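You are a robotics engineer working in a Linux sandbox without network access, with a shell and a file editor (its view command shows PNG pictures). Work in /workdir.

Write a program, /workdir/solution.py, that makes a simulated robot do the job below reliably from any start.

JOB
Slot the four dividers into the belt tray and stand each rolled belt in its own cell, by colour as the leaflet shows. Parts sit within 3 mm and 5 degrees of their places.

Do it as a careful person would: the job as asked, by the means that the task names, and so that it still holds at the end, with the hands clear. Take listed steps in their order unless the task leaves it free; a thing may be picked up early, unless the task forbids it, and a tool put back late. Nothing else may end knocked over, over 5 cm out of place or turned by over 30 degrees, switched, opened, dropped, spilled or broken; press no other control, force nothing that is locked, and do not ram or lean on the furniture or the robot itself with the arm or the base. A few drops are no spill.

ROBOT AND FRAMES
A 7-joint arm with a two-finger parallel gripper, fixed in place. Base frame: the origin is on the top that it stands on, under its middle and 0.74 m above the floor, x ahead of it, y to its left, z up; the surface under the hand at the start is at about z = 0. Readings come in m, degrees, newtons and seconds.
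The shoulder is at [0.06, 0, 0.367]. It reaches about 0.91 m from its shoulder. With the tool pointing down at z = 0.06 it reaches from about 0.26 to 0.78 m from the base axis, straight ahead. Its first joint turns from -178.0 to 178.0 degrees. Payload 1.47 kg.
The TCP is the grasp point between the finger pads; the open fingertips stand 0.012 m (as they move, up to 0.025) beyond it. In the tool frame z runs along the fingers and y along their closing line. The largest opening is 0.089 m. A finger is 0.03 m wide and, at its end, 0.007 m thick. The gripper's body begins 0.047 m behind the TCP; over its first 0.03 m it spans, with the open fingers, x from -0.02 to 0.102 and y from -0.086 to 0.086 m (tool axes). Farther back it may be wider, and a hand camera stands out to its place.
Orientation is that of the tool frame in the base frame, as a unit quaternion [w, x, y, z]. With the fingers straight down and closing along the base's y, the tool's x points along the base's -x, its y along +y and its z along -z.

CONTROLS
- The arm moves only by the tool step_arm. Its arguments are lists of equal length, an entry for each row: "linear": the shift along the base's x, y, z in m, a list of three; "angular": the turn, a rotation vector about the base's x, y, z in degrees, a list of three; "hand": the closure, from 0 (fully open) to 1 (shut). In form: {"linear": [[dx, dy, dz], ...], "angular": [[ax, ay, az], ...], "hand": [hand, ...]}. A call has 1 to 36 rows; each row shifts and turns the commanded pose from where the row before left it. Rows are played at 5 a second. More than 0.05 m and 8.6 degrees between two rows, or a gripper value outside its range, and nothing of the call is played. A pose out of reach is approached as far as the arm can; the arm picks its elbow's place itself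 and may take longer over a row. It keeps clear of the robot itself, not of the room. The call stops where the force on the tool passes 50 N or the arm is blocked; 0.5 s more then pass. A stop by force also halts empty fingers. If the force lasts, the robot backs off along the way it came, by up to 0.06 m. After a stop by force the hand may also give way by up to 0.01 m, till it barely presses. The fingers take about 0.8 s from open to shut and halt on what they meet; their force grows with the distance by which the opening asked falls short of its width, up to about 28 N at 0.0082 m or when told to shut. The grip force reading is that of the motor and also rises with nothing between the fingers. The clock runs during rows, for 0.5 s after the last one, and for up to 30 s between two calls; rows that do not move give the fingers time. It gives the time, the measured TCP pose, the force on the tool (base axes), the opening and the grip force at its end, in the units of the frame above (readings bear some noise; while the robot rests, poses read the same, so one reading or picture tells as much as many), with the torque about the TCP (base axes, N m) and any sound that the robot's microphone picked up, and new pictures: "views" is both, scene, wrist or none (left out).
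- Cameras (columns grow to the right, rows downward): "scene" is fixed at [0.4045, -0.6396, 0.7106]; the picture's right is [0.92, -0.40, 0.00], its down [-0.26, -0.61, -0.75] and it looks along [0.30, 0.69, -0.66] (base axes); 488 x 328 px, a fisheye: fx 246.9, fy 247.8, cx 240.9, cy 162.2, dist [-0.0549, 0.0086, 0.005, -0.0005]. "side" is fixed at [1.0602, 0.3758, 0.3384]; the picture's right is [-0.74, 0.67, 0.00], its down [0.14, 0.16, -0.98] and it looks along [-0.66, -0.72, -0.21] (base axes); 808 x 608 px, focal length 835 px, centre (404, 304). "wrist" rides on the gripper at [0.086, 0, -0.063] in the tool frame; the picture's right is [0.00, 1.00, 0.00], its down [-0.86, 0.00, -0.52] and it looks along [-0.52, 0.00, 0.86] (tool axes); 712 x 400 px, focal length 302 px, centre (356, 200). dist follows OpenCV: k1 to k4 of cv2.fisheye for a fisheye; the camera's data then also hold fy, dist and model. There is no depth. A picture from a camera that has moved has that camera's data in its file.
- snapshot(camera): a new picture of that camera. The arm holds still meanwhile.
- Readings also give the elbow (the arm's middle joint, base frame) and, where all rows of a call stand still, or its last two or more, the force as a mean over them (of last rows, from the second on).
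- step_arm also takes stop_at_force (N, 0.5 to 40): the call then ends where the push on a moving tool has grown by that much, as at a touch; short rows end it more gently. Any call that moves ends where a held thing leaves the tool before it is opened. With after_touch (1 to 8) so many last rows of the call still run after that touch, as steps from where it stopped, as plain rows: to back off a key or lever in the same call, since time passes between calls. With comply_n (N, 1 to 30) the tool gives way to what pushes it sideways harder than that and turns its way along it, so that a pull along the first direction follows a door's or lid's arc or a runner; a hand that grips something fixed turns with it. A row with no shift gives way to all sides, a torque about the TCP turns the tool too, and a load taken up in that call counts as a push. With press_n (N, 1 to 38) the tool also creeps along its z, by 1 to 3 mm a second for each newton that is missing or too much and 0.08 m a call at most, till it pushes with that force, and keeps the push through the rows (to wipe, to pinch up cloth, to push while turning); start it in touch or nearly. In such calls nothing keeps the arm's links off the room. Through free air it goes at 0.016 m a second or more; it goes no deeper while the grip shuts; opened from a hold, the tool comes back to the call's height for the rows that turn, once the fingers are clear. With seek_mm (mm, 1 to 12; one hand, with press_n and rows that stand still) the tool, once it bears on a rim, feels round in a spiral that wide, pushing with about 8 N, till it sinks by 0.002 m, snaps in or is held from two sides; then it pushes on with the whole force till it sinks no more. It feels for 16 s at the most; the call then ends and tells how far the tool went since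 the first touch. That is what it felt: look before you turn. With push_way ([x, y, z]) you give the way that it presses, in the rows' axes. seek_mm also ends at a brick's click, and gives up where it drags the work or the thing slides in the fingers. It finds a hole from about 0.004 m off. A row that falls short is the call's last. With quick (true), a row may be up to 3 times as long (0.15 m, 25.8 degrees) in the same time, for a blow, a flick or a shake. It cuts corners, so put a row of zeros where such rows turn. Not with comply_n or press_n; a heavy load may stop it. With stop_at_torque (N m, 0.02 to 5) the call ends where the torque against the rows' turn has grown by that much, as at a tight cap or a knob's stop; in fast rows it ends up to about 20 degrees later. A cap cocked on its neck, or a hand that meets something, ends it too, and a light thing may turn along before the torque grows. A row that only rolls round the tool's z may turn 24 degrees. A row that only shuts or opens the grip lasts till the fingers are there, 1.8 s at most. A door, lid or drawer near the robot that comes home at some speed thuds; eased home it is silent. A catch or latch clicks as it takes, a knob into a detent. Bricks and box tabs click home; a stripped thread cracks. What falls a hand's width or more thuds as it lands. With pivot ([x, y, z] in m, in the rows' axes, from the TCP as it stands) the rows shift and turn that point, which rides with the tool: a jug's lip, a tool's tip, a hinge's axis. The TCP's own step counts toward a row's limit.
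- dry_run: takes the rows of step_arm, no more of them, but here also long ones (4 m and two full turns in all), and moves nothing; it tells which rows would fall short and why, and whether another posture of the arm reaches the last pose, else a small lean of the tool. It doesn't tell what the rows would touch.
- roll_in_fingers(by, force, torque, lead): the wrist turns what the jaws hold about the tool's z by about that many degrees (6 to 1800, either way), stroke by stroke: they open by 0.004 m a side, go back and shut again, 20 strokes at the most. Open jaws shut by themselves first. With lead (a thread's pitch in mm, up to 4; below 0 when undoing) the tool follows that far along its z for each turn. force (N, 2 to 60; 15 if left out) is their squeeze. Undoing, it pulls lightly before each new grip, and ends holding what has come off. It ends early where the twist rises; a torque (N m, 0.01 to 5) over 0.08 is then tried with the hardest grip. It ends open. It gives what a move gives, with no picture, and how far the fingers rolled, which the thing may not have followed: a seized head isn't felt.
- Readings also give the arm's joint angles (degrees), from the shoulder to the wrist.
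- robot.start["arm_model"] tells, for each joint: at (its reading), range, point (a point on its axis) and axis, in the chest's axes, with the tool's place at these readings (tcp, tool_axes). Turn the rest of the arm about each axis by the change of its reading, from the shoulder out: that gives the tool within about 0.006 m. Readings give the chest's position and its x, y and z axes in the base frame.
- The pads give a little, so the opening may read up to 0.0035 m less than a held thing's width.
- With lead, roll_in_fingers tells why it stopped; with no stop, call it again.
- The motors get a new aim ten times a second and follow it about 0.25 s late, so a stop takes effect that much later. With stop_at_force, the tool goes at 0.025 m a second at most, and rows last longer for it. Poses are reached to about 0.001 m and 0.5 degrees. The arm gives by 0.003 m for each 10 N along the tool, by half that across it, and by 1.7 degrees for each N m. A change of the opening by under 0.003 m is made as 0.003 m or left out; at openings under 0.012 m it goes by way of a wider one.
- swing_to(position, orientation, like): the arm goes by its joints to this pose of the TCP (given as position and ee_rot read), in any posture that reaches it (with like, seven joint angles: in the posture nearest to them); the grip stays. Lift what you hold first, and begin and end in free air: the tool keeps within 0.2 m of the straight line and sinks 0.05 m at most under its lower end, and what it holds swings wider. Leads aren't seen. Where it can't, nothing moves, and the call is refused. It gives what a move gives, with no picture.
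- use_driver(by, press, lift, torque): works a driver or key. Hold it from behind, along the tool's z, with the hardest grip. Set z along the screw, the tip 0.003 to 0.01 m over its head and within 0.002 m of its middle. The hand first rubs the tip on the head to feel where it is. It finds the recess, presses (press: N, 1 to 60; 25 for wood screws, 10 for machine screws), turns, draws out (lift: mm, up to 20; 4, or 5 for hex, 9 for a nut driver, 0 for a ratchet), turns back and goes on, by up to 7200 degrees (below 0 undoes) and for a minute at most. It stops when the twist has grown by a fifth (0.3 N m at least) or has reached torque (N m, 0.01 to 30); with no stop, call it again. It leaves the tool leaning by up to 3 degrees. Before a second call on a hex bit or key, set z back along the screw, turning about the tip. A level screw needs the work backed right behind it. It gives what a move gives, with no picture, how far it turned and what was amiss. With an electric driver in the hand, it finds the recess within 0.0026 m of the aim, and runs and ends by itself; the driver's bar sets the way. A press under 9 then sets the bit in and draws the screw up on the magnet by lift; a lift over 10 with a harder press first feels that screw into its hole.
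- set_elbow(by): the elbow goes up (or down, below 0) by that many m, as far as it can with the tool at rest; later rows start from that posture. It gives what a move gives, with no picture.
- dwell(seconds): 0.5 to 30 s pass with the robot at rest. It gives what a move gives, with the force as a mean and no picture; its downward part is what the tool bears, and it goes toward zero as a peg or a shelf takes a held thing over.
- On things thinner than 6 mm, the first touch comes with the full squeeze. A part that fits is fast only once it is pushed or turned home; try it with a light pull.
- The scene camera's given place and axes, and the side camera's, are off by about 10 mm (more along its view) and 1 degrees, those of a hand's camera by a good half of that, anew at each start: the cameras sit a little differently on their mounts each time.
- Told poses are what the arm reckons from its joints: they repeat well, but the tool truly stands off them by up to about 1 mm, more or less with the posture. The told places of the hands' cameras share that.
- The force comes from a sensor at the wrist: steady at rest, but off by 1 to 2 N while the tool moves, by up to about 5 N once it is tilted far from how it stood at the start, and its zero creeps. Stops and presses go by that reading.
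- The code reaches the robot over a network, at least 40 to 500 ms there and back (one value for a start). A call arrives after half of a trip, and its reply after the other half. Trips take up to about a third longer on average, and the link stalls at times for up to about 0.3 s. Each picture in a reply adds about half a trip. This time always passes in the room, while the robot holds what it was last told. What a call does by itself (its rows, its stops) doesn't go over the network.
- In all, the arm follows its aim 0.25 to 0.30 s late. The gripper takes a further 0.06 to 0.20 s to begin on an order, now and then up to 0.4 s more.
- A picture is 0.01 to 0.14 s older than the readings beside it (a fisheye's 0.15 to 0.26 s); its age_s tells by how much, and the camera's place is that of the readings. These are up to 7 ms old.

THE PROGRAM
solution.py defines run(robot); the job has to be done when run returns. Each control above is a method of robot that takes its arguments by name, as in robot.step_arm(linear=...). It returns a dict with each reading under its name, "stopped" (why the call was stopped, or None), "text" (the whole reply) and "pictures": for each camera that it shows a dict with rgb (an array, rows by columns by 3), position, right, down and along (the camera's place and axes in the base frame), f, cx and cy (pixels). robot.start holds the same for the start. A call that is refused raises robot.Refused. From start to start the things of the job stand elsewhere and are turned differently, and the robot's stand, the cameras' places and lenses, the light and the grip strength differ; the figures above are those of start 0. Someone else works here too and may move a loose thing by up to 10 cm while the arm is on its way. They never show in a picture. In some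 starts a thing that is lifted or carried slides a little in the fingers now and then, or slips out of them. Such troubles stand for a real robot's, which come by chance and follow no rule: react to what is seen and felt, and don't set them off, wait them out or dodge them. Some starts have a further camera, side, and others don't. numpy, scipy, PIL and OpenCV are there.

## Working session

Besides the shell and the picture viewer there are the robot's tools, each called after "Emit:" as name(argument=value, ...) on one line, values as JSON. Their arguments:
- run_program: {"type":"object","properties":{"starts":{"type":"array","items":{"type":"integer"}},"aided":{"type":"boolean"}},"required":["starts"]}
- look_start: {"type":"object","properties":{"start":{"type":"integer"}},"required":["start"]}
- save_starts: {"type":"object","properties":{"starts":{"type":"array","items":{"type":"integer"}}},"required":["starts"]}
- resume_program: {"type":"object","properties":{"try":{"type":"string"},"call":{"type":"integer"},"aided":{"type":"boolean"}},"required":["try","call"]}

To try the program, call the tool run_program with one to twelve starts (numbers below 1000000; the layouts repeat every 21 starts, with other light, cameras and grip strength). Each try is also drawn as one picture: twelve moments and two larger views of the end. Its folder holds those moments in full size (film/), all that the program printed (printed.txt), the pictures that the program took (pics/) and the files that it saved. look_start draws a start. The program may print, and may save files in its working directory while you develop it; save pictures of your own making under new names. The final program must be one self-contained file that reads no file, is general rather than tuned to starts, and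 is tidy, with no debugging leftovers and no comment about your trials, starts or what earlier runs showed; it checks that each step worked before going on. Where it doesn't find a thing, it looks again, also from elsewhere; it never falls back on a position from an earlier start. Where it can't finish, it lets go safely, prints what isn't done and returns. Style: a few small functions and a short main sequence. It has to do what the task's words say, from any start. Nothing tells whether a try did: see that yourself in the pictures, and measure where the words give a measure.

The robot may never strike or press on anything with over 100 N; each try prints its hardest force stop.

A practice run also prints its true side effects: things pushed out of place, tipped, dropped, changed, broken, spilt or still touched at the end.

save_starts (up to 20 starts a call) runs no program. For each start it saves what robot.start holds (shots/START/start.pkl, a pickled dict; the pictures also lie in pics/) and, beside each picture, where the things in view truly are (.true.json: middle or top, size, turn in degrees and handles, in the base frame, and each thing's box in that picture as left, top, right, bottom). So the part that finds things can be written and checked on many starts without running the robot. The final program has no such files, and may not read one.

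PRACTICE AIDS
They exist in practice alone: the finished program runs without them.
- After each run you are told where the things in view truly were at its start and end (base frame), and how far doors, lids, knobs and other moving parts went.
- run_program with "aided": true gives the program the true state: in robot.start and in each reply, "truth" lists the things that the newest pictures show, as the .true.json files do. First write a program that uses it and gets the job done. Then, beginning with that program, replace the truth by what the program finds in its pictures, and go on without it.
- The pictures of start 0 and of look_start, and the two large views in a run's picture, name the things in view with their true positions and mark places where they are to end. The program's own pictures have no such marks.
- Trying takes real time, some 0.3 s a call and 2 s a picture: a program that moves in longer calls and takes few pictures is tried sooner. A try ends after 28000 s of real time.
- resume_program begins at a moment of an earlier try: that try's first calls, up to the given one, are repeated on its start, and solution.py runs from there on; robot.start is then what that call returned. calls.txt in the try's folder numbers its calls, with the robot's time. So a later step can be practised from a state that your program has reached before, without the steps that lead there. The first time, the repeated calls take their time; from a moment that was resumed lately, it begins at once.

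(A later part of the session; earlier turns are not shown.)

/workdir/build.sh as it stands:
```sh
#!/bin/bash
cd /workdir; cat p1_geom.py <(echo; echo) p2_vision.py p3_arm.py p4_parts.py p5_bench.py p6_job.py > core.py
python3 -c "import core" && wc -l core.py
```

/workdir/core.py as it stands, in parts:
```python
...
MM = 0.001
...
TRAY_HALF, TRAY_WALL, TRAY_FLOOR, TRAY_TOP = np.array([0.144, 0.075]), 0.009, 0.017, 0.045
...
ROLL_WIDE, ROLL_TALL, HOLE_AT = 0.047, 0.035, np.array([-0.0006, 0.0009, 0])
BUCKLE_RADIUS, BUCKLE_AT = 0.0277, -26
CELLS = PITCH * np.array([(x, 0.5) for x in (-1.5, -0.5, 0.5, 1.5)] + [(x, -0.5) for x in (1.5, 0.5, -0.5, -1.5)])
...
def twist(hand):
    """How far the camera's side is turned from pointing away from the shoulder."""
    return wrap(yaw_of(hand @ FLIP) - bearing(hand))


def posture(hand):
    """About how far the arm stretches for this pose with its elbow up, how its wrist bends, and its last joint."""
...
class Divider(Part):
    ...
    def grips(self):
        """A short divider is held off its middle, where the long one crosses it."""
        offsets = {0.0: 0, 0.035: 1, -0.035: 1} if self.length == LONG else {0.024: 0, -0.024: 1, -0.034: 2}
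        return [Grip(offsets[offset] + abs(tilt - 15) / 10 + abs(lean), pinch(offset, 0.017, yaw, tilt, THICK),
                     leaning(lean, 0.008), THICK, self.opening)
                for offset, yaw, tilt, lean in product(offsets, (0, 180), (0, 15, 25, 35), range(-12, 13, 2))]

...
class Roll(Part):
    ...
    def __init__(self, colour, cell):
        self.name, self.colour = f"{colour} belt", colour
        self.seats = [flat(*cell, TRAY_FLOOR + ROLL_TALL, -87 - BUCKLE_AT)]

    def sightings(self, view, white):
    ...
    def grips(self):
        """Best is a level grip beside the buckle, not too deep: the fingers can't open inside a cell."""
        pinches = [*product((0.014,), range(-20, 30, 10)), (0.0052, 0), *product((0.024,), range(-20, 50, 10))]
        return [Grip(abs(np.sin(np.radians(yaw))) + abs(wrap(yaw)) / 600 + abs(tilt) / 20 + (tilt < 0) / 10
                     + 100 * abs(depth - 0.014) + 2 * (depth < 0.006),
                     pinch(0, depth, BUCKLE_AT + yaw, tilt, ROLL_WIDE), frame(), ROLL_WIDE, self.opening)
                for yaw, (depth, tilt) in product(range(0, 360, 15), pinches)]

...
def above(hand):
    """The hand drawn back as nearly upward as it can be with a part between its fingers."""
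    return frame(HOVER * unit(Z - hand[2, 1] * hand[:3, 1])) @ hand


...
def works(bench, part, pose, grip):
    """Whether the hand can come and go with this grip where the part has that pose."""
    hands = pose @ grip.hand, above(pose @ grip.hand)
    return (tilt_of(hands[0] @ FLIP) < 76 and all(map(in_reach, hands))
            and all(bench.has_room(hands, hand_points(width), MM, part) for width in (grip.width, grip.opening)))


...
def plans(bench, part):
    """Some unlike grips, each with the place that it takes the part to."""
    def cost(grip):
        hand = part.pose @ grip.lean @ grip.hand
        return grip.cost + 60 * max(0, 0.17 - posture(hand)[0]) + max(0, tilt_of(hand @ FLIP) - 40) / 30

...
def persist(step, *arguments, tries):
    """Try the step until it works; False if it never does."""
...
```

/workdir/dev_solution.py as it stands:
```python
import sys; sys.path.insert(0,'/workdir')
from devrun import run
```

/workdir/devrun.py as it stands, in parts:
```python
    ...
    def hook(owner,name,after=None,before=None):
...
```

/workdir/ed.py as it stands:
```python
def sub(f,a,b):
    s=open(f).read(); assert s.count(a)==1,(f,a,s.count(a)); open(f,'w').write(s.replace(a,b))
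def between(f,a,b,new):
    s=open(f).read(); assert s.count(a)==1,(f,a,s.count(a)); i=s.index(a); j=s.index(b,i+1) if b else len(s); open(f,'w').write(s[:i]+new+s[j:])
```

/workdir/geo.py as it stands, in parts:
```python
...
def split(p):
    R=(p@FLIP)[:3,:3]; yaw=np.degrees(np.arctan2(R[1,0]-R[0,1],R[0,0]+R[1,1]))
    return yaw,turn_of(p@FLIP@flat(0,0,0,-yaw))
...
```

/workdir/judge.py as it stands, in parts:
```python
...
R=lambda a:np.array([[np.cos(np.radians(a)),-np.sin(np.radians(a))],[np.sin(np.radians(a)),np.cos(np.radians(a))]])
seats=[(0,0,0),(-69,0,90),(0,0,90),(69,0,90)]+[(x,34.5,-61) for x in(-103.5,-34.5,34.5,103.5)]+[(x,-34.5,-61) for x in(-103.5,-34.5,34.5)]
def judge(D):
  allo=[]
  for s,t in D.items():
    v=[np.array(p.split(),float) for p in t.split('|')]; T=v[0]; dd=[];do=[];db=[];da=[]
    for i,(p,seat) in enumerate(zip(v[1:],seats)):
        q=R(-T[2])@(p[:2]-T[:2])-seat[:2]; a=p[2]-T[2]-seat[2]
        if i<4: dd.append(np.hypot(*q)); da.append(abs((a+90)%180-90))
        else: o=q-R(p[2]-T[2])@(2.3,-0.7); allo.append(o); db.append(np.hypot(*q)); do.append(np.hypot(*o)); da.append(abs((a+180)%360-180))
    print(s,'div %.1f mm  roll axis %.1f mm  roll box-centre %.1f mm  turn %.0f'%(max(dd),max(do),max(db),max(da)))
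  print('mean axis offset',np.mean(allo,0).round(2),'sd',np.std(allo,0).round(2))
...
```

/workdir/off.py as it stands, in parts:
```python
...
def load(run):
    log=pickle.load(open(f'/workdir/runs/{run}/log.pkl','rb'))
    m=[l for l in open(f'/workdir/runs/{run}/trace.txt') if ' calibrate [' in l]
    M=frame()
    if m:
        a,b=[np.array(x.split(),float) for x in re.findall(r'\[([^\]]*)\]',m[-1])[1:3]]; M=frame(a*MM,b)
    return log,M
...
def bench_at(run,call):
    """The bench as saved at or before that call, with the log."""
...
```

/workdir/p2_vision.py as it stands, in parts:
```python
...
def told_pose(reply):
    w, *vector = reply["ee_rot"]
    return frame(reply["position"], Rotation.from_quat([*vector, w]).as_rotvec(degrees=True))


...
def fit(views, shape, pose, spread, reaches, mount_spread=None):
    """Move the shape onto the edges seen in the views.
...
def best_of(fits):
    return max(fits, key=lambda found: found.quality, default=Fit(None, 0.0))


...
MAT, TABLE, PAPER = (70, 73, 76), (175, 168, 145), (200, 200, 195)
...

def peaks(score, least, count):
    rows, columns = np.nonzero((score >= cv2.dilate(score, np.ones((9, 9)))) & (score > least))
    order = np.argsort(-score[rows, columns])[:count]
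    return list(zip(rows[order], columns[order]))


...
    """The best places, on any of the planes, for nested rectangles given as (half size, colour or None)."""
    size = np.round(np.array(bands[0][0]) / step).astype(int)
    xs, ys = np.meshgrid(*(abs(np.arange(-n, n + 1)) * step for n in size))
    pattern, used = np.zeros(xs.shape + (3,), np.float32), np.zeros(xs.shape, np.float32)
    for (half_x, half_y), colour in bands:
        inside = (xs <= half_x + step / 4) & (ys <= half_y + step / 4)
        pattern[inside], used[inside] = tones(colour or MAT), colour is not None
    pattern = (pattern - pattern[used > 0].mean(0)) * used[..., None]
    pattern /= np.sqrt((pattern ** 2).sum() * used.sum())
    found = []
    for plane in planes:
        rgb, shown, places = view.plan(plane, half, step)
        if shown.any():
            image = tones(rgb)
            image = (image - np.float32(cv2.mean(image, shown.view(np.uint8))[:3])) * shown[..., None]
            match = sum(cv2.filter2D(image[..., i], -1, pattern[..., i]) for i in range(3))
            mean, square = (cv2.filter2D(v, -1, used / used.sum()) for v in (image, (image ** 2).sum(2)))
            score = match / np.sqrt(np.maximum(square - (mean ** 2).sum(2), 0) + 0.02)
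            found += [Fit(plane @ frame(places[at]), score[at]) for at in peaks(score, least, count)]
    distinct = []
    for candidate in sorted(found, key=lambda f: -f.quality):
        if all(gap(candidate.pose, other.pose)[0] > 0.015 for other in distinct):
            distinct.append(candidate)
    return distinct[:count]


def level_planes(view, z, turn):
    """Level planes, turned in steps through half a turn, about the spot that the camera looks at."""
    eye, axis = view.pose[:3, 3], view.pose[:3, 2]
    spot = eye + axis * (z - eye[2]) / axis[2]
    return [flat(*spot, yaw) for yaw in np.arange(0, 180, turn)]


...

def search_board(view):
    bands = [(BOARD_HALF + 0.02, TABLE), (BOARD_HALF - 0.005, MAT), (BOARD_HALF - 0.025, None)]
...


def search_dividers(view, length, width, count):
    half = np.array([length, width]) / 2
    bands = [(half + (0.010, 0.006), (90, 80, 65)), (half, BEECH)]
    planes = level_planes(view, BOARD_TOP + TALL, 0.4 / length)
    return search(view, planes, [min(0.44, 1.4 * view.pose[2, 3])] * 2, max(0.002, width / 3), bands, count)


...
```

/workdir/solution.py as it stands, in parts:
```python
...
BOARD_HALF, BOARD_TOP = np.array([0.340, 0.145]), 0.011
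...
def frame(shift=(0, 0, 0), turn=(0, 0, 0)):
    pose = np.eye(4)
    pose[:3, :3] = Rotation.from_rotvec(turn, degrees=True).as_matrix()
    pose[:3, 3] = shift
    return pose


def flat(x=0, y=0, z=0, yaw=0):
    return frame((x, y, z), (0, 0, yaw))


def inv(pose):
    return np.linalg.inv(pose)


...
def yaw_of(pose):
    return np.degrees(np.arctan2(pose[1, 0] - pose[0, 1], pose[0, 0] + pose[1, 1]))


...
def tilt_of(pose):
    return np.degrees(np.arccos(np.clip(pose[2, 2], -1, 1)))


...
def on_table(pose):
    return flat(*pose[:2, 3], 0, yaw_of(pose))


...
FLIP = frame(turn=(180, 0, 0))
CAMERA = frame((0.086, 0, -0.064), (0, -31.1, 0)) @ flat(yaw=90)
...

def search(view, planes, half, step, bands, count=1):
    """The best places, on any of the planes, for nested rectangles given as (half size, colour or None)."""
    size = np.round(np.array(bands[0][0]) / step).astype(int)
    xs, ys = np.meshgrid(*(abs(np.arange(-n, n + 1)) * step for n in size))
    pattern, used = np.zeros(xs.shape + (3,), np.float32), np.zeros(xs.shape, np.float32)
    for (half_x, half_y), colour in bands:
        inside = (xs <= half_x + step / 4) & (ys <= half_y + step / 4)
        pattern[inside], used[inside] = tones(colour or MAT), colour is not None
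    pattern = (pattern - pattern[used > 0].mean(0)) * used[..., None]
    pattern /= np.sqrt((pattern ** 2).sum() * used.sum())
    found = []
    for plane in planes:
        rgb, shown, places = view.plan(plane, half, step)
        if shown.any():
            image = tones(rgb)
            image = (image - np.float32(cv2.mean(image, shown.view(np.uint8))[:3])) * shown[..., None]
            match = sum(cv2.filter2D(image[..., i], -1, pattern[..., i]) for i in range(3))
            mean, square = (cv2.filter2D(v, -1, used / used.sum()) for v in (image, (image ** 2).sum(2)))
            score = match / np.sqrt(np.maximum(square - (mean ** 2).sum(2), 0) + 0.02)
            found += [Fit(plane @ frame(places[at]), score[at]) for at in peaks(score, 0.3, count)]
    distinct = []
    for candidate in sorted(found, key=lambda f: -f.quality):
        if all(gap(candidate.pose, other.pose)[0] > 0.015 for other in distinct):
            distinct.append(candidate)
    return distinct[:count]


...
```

```bash
cd /workdir && python - <<'E'
from ed import *
between('p2_vision.py','def search_board(view):','def search_dividers(','''def search_board(view):
    bands = [(BOARD_HALF + 0.02, TABLE), (BOARD_HALF - 0.005, MAT), (BOARD_HALF - 0.025, None)]
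    rough = search(view, level_planes(view, BOARD_TOP, 4), (0.6, 0.6), 0.005, bands, 2, least=0.2)
    starts = [on_table(found.pose) @ flat(y=aside, yaw=turn)
              for found, aside, turn in product(rough, (0, -0.008, 0.008), (0, -2, 2))]
    return best_of(fit([view], board_edges, start, (8, 8, 0, 0, 0, 3), (10, 6, 3, 2)) for start in starts)


''')
sub('p2_vision.py','def search(view, planes, half, step, bands, count=1):','def search(view, planes, half, step, bands, count=1, least=0.3):')
sub('p2_vision.py','peaks(score, 0.3, count)','peaks(score, least, count)')
E
./build.sh
grep -A14 "PART yellow" runs/017_start210/trace.txt | cut -c1-190 | head -24; for s in 023_start504 024_start525; do ls runs/$s/pics | grep wrist.png | wc -l; done
python - <<'E'
from off import *
import json
for run in ('024_start525',):
    calls={int(l.split()[0]):l.split()[1] for l in open(f'runs/{run}/calls.txt')}
    for f in sorted(glob.glob(f'runs/{run}/pics/*_wrist.json')):
        j=json.load(open(f)); R=np.column_stack([j[n] for n in ('right','down','along')]); tool=frame(j['position'],Rotation.from_matrix(R).as_rotvec(degrees=True))@inv(CAMERA)
        if np.hypot(*(tool[:2,3]-(0.181,-0.198)))<0.13: print(os.path.basename(f),(tool[:3,3]*1000).round(),'yaw %.0f tilt %.0f'%(yaw_of(tool@FLIP),tilt_of(tool@FLIP)))
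E
```

```text
1513 core.py
235   366s == PART yellow belt
240   373s   measure yellow belt [241.0 -54.5 45.7 y-82.9 t0.0] q0.92
240   373s   plans 8 (0.3 [0.0 0.0 9.1 y-41.0 t0.0] l0 seat) (0.3 [-0.0 -0.0 9.1 y154.0 t0.0] l0 seat)
244   379s   hover d [ 0.08 -0.49  0.02] [-0.14 -0.04 -0.05] q0.80
246   383s     play True 6 dz -0.7 [0.0, -0.5, 0.3] [0.06, 0.02, -0.01] 
248   388s   picked w 0.0465 [0.6, -0.3, -0.3] [-87.0, -11.8, 36.8, 175.2, 26.7, 16.0, -133.1]
251   390s   in_hand d [0.89 0.73 0.13] [-0.17 -0.04 -0.43] q0.84
251   390s   tray True [420.5 -253.1 -0.4 y-179.4 t0.0] q0.49
253   393s     play True 4 dz -0.2 [0.1, -0.4, -0.4] [0.05, 0.03, -0.01] 
254   395s     play True 4 dz 0.0 [0.2, 0.0, -0.1] [-0.01, 0.04, -0.01] 
257   398s   tray True [420.6 -251.1 0.3 y-179.9 t0.0] q0.72
257   398s   measure yellow belt [104.2 38.5 51.7 y-61.4 t0.0] q0.86
257   398s   TROUBLE in put_home : the yellow belt isn't in its place yet
257   398s == PART yellow belt
262   403s   measure yellow belt [104.4 38.7 51.7 y-61.2 t0.0] q0.95
262   403s   plans 8 (2.9 [0.0 0.0 17.9 y-26.0 t0.0] l0 seat) (3.2 [0.0 0.0 17.9 y-11.0 t0.0] l0 seat)
268   411s   hover d [ 0.08 -0.09  0.04] [ 0.01  0.05 -0.02] q0.78
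270   414s     play True 6 dz -0.4 [0.2, -0.3, 0.1] [0.03, 0.05, -0.01] 
272   418s   picked w 0.0467 [0.0, -0.1, -0.8] [-65.5, 9.8, 16.0, 146.3, -6.7, 24.5, -136.4]
274   420s   in_hand d [ 0.55  0.97 -0.12] [-0.07 -0.13  0.08] q0.85
274   420s   tray True [420.4 -247.8 -0.1 y-179.7 t0.0] q0.70
276   422s     play False 4 dz 20.1 [0.3, -0.1, -0.5] [0.01, 0.05, -0.01] stopped in row 4: the force on the tool changed by
279   425s   in_hand d [-0.14  0.16 -0.01] [-1.49 -3.24  0.06] q0.83
279   425s   tray True [420.4 -246.8 0.1 y-179.9 t0.0] q0.74
92
67
187_wrist.json [ 186. -319.  137.] yaw 45 tilt 31
192_wrist.json [ 215. -291.  104.] yaw 94 tilt 0
257_wrist.json [ 152. -231.  136.] yaw 46 tilt 31
262_wrist.json [ 180. -201.  105.] yaw 56 tilt 0
271_wrist.json [ 157. -233.  137.] yaw 56 tilt 31
276_wrist.json [ 180. -201.  106.] yaw -109 tilt 0
285_wrist.json [ 216. -183.  138.] yaw -154 tilt 31
291_wrist.json [ 179. -204.  107.] yaw 71 tilt 10
339_wrist.json [ 106. -302.  105.] yaw 119 tilt 0
```

```bash
cd /workdir && cat > exp_yellow.py <<'E'
class Stop(BaseException): pass
def _y(v,b):
    C.persist(C.put_home,b,[p for p in b.parts if 'yellow' in p.name][0],tries=4); raise Stop()
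hook(C,'survey',_y)
E
echo exp_yellow.py > extra.txt; cp dev_solution.py solution.py; cat devrun.py | sed -n 15,45p
```

```text
        b=S['b']; return P(None if p is None else C.inv(b.tray)@p)
    def hook(owner,name,after=None,before=None):
        f=getattr(owner,name)
        @functools.wraps(f)
        def g(*a,**k):
            if before: before(*a,**k)
            try: v=f(*a,**k)
            except C.Trouble as e:
                if not getattr(e,'said',0): say('  TROUBLE in',name,':',e); e.said=1
                raise
            if after: after(v,*a,**k)
            return v
        setattr(owner,name,g)
    hook(C.Bench,'__init__',lambda v,b,*a:S.update(b=b))
    exec(open('/workdir/hooks.py').read(),dict(globals(),**locals()))
    extra=open('/workdir/extra.txt').read().split()
    for f in extra: exec(open('/workdir/'+f).read(),dict(globals(),**locals()))
    try: C.run(r)
    except BaseException: traceback.print_exc(file=out); print("dev stop",sys.exc_info()[0].__name__,sys.exc_info()[1])
    finally:
        say('cpu %.0f'%(time.process_time()-t0)); r.save(); out.close()
```

Emit:
run_program(starts=[525], aided=true)

```text
start 525: the program ran to its end; ended at 103 s after 48 calls; force stops 0; side effects: none; picture: runs/025_start525/film.png
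truly, at the start (base frame, m): long divider middle [0.42, -0.395, 0.025], turned 180.0 degrees; short divider middle [0.61, -0.345, 0.025], turned -90.0 degrees; short divider middle [0.66, -0.345, 0.025], turned -90.0 degrees; short divider middle [0.71, -0.345, 0.025], turned -90.0 degrees; purple belt roll middle [0.215, -0.288, 0.029], turned 120.0 degrees; brown belt roll middle [0.715, -0.181, 0.029], turned 24.0 degrees; red belt roll middle [0.238, -0.386, 0.029], turned -169.0 degrees; yellow belt roll middle [0.181, -0.198, 0.029], turned 97.0 degrees; blue belt roll middle [0.611, -0.167, 0.029], turned -173.0 degrees; green belt roll middle [0.105, -0.299, 0.029], turned 130.0 degrees; white belt roll middle [0.135, -0.397, 0.029], turned -110.0 degrees; leaflet middle [0.42, -0.535, 0.133], turned -180.0 degrees
truly, at the end (base frame, m): long divider middle [0.42, -0.395, 0.025], turned 180.0 degrees; short divider middle [0.61, -0.345, 0.025], turned -90.0 degrees; short divider middle [0.66, -0.345, 0.025], turned -90.0 degrees; short divider middle [0.71, -0.345, 0.025], turned -90.0 degrees; purple belt roll middle [0.215, -0.288, 0.029], turned 120.0 degrees; brown belt roll middle [0.715, -0.181, 0.029], turned 24.0 degrees; red belt roll middle [0.238, -0.386, 0.029], turned -169.0 degrees; yellow belt roll middle [0.316, -0.288, 0.035], turned 118.0 degrees; blue belt roll middle [0.611, -0.167, 0.029], turned -173.0 degrees; green belt roll middle [0.105, -0.299, 0.029], turned 130.0 degrees; white belt roll middle [0.135, -0.397, 0.029], turned -110.0 degrees; belt tray middle [0.42, -0.255, 0.028], turned 180.0 degrees; belt board middle [0.42, -0.29, 0.01], turned 180.0 degrees; leaflet middle [0.42, -0.535, 0.133], turned -180.0 degrees
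dev stop Stop
```

```bash
cd /workdir && cp core_023.py solution.py; sed -n '/PART yellow/,$p' runs/025_start525/trace.txt | grep -v "File\|~~\|\^\^" | cut -c1-230 | head -16; python - <<'E'
from off import *
log,M=load('025_start525')
for i in range(31,42):
    n,k,r=log[i]
    if 'position' in r: print(i,n[:5],(np.array(r['position'])*1000).round(1),r['joint angles'],r['text'].split('\n')[-1][:110] if 'chest axes' not in r['text'].split('\n')[-1] else '')
E
sed -n '255,296p' runs/024_start525/calls.txt | tr '\n' ';' | sed 's/ s step_arm//g'
```

```text
 27    64s == PART yellow belt 
 31    71s   measure yellow belt [240.1 -55.3 46.0 y-83.0 t0.0] q0.94
 31    71s   plans 4 (0.3 w47 [0.0 0.0 9.1 y-41.0 t0.0] l0 -> [103.5 34.5 61.0 y-61.0 t0.0])
 35    82s   hover d [-0.57  0.06  0.07] [-0.17  0.04 -0.04] q0.79
 37    86s     play True 6 dz 0.4 [0.2, -0.2, 0.5] [0.02, 0.04, 0.0] 
 39    91s   picked w 0.0465 [0.1, 0.0, -0.3] [3.0, -33.1, -83.0, 170.5, -68.8, 35.3, -69.9]
 42    94s   in_hand d [-0.26  0.99 -0.25] [-0.19 -0.28 -0.38] q0.83
 42    94s   tray True [420.1 -255.1 0.4 y-180.0 t0.0] q0.94
 44    98s     play True 4 dz -0.4 [0.0, -0.1, -0.6] [0.03, 0.0, -0.01] 
 45    99s     play True 4 dz 0.3 [-0.1, -0.2, -0.3] [0.02, 0.0, 0.0] 
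 48   103s   tray True [420.1 -254.9 0.2 y-180.0 t0.0] q0.93
 48   103s   measure yellow belt [103.9 35.0 51.8 y-61.5 t0.0] q0.86
Traceback (most recent call last):
31 step_ [ 207.9 -171.   136.7] [-47.4, -14.0, 21.3, 170.2, -39.9, 40.5, 142.4] 
32 step_ [ 208.2 -170.9  180.3] [-41.2, -26.5, 18.3, 170.5, -28.5, 49.6, 130.7] 
34 step_ [ 179.8 -198.5  105.2] [-5.7, -19.9, -70.4, 172.6, -53.0, 23.6, -80.2] 
35 step_ [ 179.9 -198.4  105.2] [-5.7, -19.8, -70.4, 172.7, -53.1, 23.4, -80.1] 
36 step_ [ 180.  -198.5  105.2] [-5.7, -19.8, -70.4, 172.7, -53.1, 23.4, -80.1] 
37 step_ [ 180.2 -199.5   55.6] [86.5, -12.1, -163.9, 167.4, -68.8, 3.4, -65.0] 
38 step_ [ 180.2 -199.4   55.7] [86.4, -12.1, -163.8, 167.4, -68.8, 3.4, -65.0] 
39 step_ [ 180.  -198.9  105.7] [3.0, -33.1, -83.0, 170.5, -68.8, 35.3, -69.9] 
41 step_ [ 316.8 -288.3  120.3] [53.9, -37.8, -106.7, 141.5, -58.5, 43.6, -82.8] 
255 463.0;256 464.9;257 466.9;258 467.1 s dry_run;259 469.3;260 470.3;261 471.7;262 473.7;263 475.3;264 476.4;265 478.0;266 479.0;267 480.9;268 481.1 s dry_run;269 485.9;270 486.9;271 490.0;272 490.2 s dry_run;273 496.2;274 497.2;275 498.3;276 501.1;277 503.3;278 505.2;279 505.6 s dry_run;280 512.6;281 513.5;282 514.9;283 516.9;284 518.7;285 520.0;286 521.6;287 522.6;288 524.5;289 524.8 s dry_run;290 528.2;291 529.1;292 532.7;293 534.1 s set_elbow;294 535.4 s set_elbow;295 535.7 s dry_run;296 543.6;
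```

```bash
cd /workdir && python - <<'E'
from off import *
b=bench_at('025_start525',31); p=b.part('yellow')
for g,pl in plans(b,p):
    h=p.pose@g.lean@g.hand; print('cost %.2f yaw %.0f tilt %.0f twist %.0f'%(g.cost,yaw_of(h@FLIP),tilt_of(h@FLIP),twist(h)),np.round(posture(h),3),np.round(posture(above(h)),3))
print()
rows=[]
for g in p.grips():
    h=p.pose@g.hand
    if g.cost<1.7 and works(b,p,p.pose,g): rows.append((round(posture(h)[0],3),round(g.cost,2),round(yaw_of(h@FLIP)),round(tilt_of(h@FLIP)),round(twist(h)),round(posture(h)[1])))
for r in sorted(rows,key=lambda r:r[1]+60*max(0,0.19-r[0]))[:10]: print(r)
# joint 4 against the modelled stretch over earlier traced runs
pts=[]
for f in sorted(glob.glob('runs/01[379]_start*/log.pkl')):
    for n,k,r in pickle.load(open(f,'rb')):
        if 'joint angles' in r and r['position'][2]<0.075 and r['joint angles'][3]>155: pts.append((posture(told_pose(r))[0],r['joint angles'][3],r['joint angles'][2]))
pts=np.array(pts)
for lo in np.arange(0.15,0.22,0.01):
    s=pts[(pts[:,0]>=lo)&(pts[:,0]<lo+0.01)]
    if len(s): print('%.2f n%d j4 %.0f..%.0f |j3| max %.0f'%(lo,len(s),s[:,1].min(),s[:,1].max(),abs(s[:,2]).max()))
E
```

```text
cost 0.28 yaw 56 tilt 0 twist 115 [   0.17   -3.02 -114.97] [   0.16   14.4  -114.97]
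cost 0.30 yaw -109 tilt 0 twist -50 [ 0.17 -3.02 50.03] [ 0.16 14.4  50.03]
cost 0.50 yaw 71 tilt 10 twist 131 [   0.2    11.81 -148.54] [   0.19   25.56 -144.49]
cost 0.53 yaw -94 tilt 0 twist -35 [ 0.17 -3.02 35.03] [ 0.16 14.4  35.03]

(np.float64(0.2), np.float64(0.5), 71, 10, 131, 12)
(np.float64(0.205), np.float64(0.78), 86, 10, 146, 13)
(np.float64(0.192), np.float64(0.78), 56, 10, 116, 10)
(np.float64(0.2), np.float64(0.9), -109, 10, -49, 12)
(np.float64(0.236), np.float64(1.0), 71, 20, 131, 26)
(np.float64(0.192), np.float64(1.13), -124, 10, -64, 10)
(np.float64(0.205), np.float64(1.13), -94, 10, -34, 13)
(np.float64(0.222), np.float64(1.28), 56, 20, 117, 23)
(np.float64(0.21), np.float64(1.35), -79, 10, -20, 15)
(np.float64(0.185), np.float64(1.05), 41, 10, 101, 7)
0.16 n9 j4 172..174 |j3| max 14
0.17 n19 j4 167..174 |j3| max 36
0.18 n18 j4 165..171 |j3| max 125
0.19 n10 j4 168..170 |j3| max 11
0.20 n6 j4 164..167 |j3| max 8
0.21 n6 j4 165..166 |j3| max 2
0.22 n8 j4 160..163 |j3| max 20
```

```bash
cd /workdir && python - <<'E'
from off import *
d=[];m=[]
for f in glob.glob('runs/019_start40*/trace.txt')+glob.glob('runs/017_start*/trace.txt'):
    last={}
    for l in open(f):
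        x=re.search(r'inspect (\w+) belt \[([^\]]*)\] \[([^\]]*)\] ok',l)
        if x: last[x[1]]=np.r_[(flat(yaw=-61)[:3,:3]@np.array(x[2].split(),float))[:2],float(x[3].split()[2])]
    d+=last.values()
d=np.array(d); print('own inspect: n',len(d),'mean',d.mean(0),'sd',d.std(0),'max',np.hypot(d[:,0],d[:,1]).max())
E
cat > t46.py <<'E'
import numpy as np,re,io,contextlib
src=open('judge.py').read().replace('judge(D)\n','',1) if False else None
with contextlib.redirect_stdout(io.StringIO()): import judge
D=dict(judge.D); D.update(eval(re.search(r'judge\((\{.*\})\)',open('judge2.py').read(),re.S)[1]))
Q=[]
for s,t in D.items():
    v=[np.array(p.split(),float) for p in t.split('|')]; T=v[0]; T=np.r_[np.mean([p[:2] for p in v[:5]],0),T[2]]
    Q+=[judge.R(-T[2])@(p[:2]-T[:2])-seat[:2] for p,seat in zip(v[5:],judge.seats[4:])]
Q=np.array(Q); print('reported middle - cell centre: mean',Q.mean(0).round(2),'sd',Q.std(0).round(2))
off=judge.R(-61)@(2.0,-0.9); print('box offset',off.round(2))
for sh in ((0,0),(0.2,0.3),(0.3,0.5),(0.3,0.7)):
    print(sh,'middle max %.1f n>2.7 %d | axis max %.1f n>2.7 %d'%(np.hypot(*(Q+sh).T).max(),(np.hypot(*(Q+sh).T)>2.7).sum(),np.hypot(*(Q+sh-off).T).max(),(np.hypot(*(Q+sh-off).T)>2.7).sum()))
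E
python t46.py
```

```text
own inspect: n 63 mean [-0.24  0.22 -0.1 ] sd [0.5  0.68 1.43] max 1.8777113729218347
reported middle - cell centre: mean [-0.06 -1.87] sd [0.58 0.71]
box offset [ 0.18 -2.19]
(0, 0) middle max 3.5 n>2.7 23 | axis max 2.2 n>2.7 0
(0.2, 0.3) middle max 3.3 n>2.7 6 | axis max 2.4 n>2.7 0
(0.3, 0.5) middle max 3.1 n>2.7 2 | axis max 2.6 n>2.7 0
(0.3, 0.7) middle max 2.9 n>2.7 2 | axis max 2.8 n>2.7 1
```

```bash
cd /workdir && python - <<'E'
from ed import *
sub('p6_job.py','60 * max(0, 0.17 - posture(hand)[0])','60 * max(0, 0.19 - posture(hand)[0])')
sub('p4_parts.py','''        self.seats = [flat(*cell, TRAY_FLOOR + ROLL_TALL, -87 - BUCKLE_AT)]
''','''        # The buckle faces the tray's front and stands out there, so the roll's axis goes a little to the back.
        self.seats = [flat(*cell + (0, 0.6 * MM), TRAY_FLOOR + ROLL_TALL, -87 - BUCKLE_AT)]
''')
E
./build.sh && : > extra.txt && cp core.py solution.py && cp core.py core_026.py && awk 'length>120' solution.py | wc -l && OMP_NUM_THREADS=1 python - <<'E'
from off import *
print(Roll('red',CELLS[2]).seats[0][:3,3]*1000)
b=bench_at('025_start525',31); p=b.part('yellow')
g,pl=plans(b,p)[0]; h=p.pose@g.lean@g.hand; print(tilt_of(h@FLIP),posture(h)[0])
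O={**pickle.load(open('over0.pkl','rb')),**pickle.load(open('over1.pkl','rb'))}
print([round(search_board(v).quality,2) for v,_ in O.values()])
E
diff core_023.py solution.py | grep -c '^[<>]'
```

```text
1514 core.py
0
[34.5 35.1 52. ]
10.000000000000012 0.19960681402005162
[0.55, 0.53, 0.6, 0.58, 0.54, 0.57, 0.66, 0.53, 0.59, 0.52, 0.61, 0.54, 0.5, 0.62, 0.66, 0.51, 0.62, 0.57, 0.55, 0.58, 0.54, 0.61, 0.62, 0.55]
15
```

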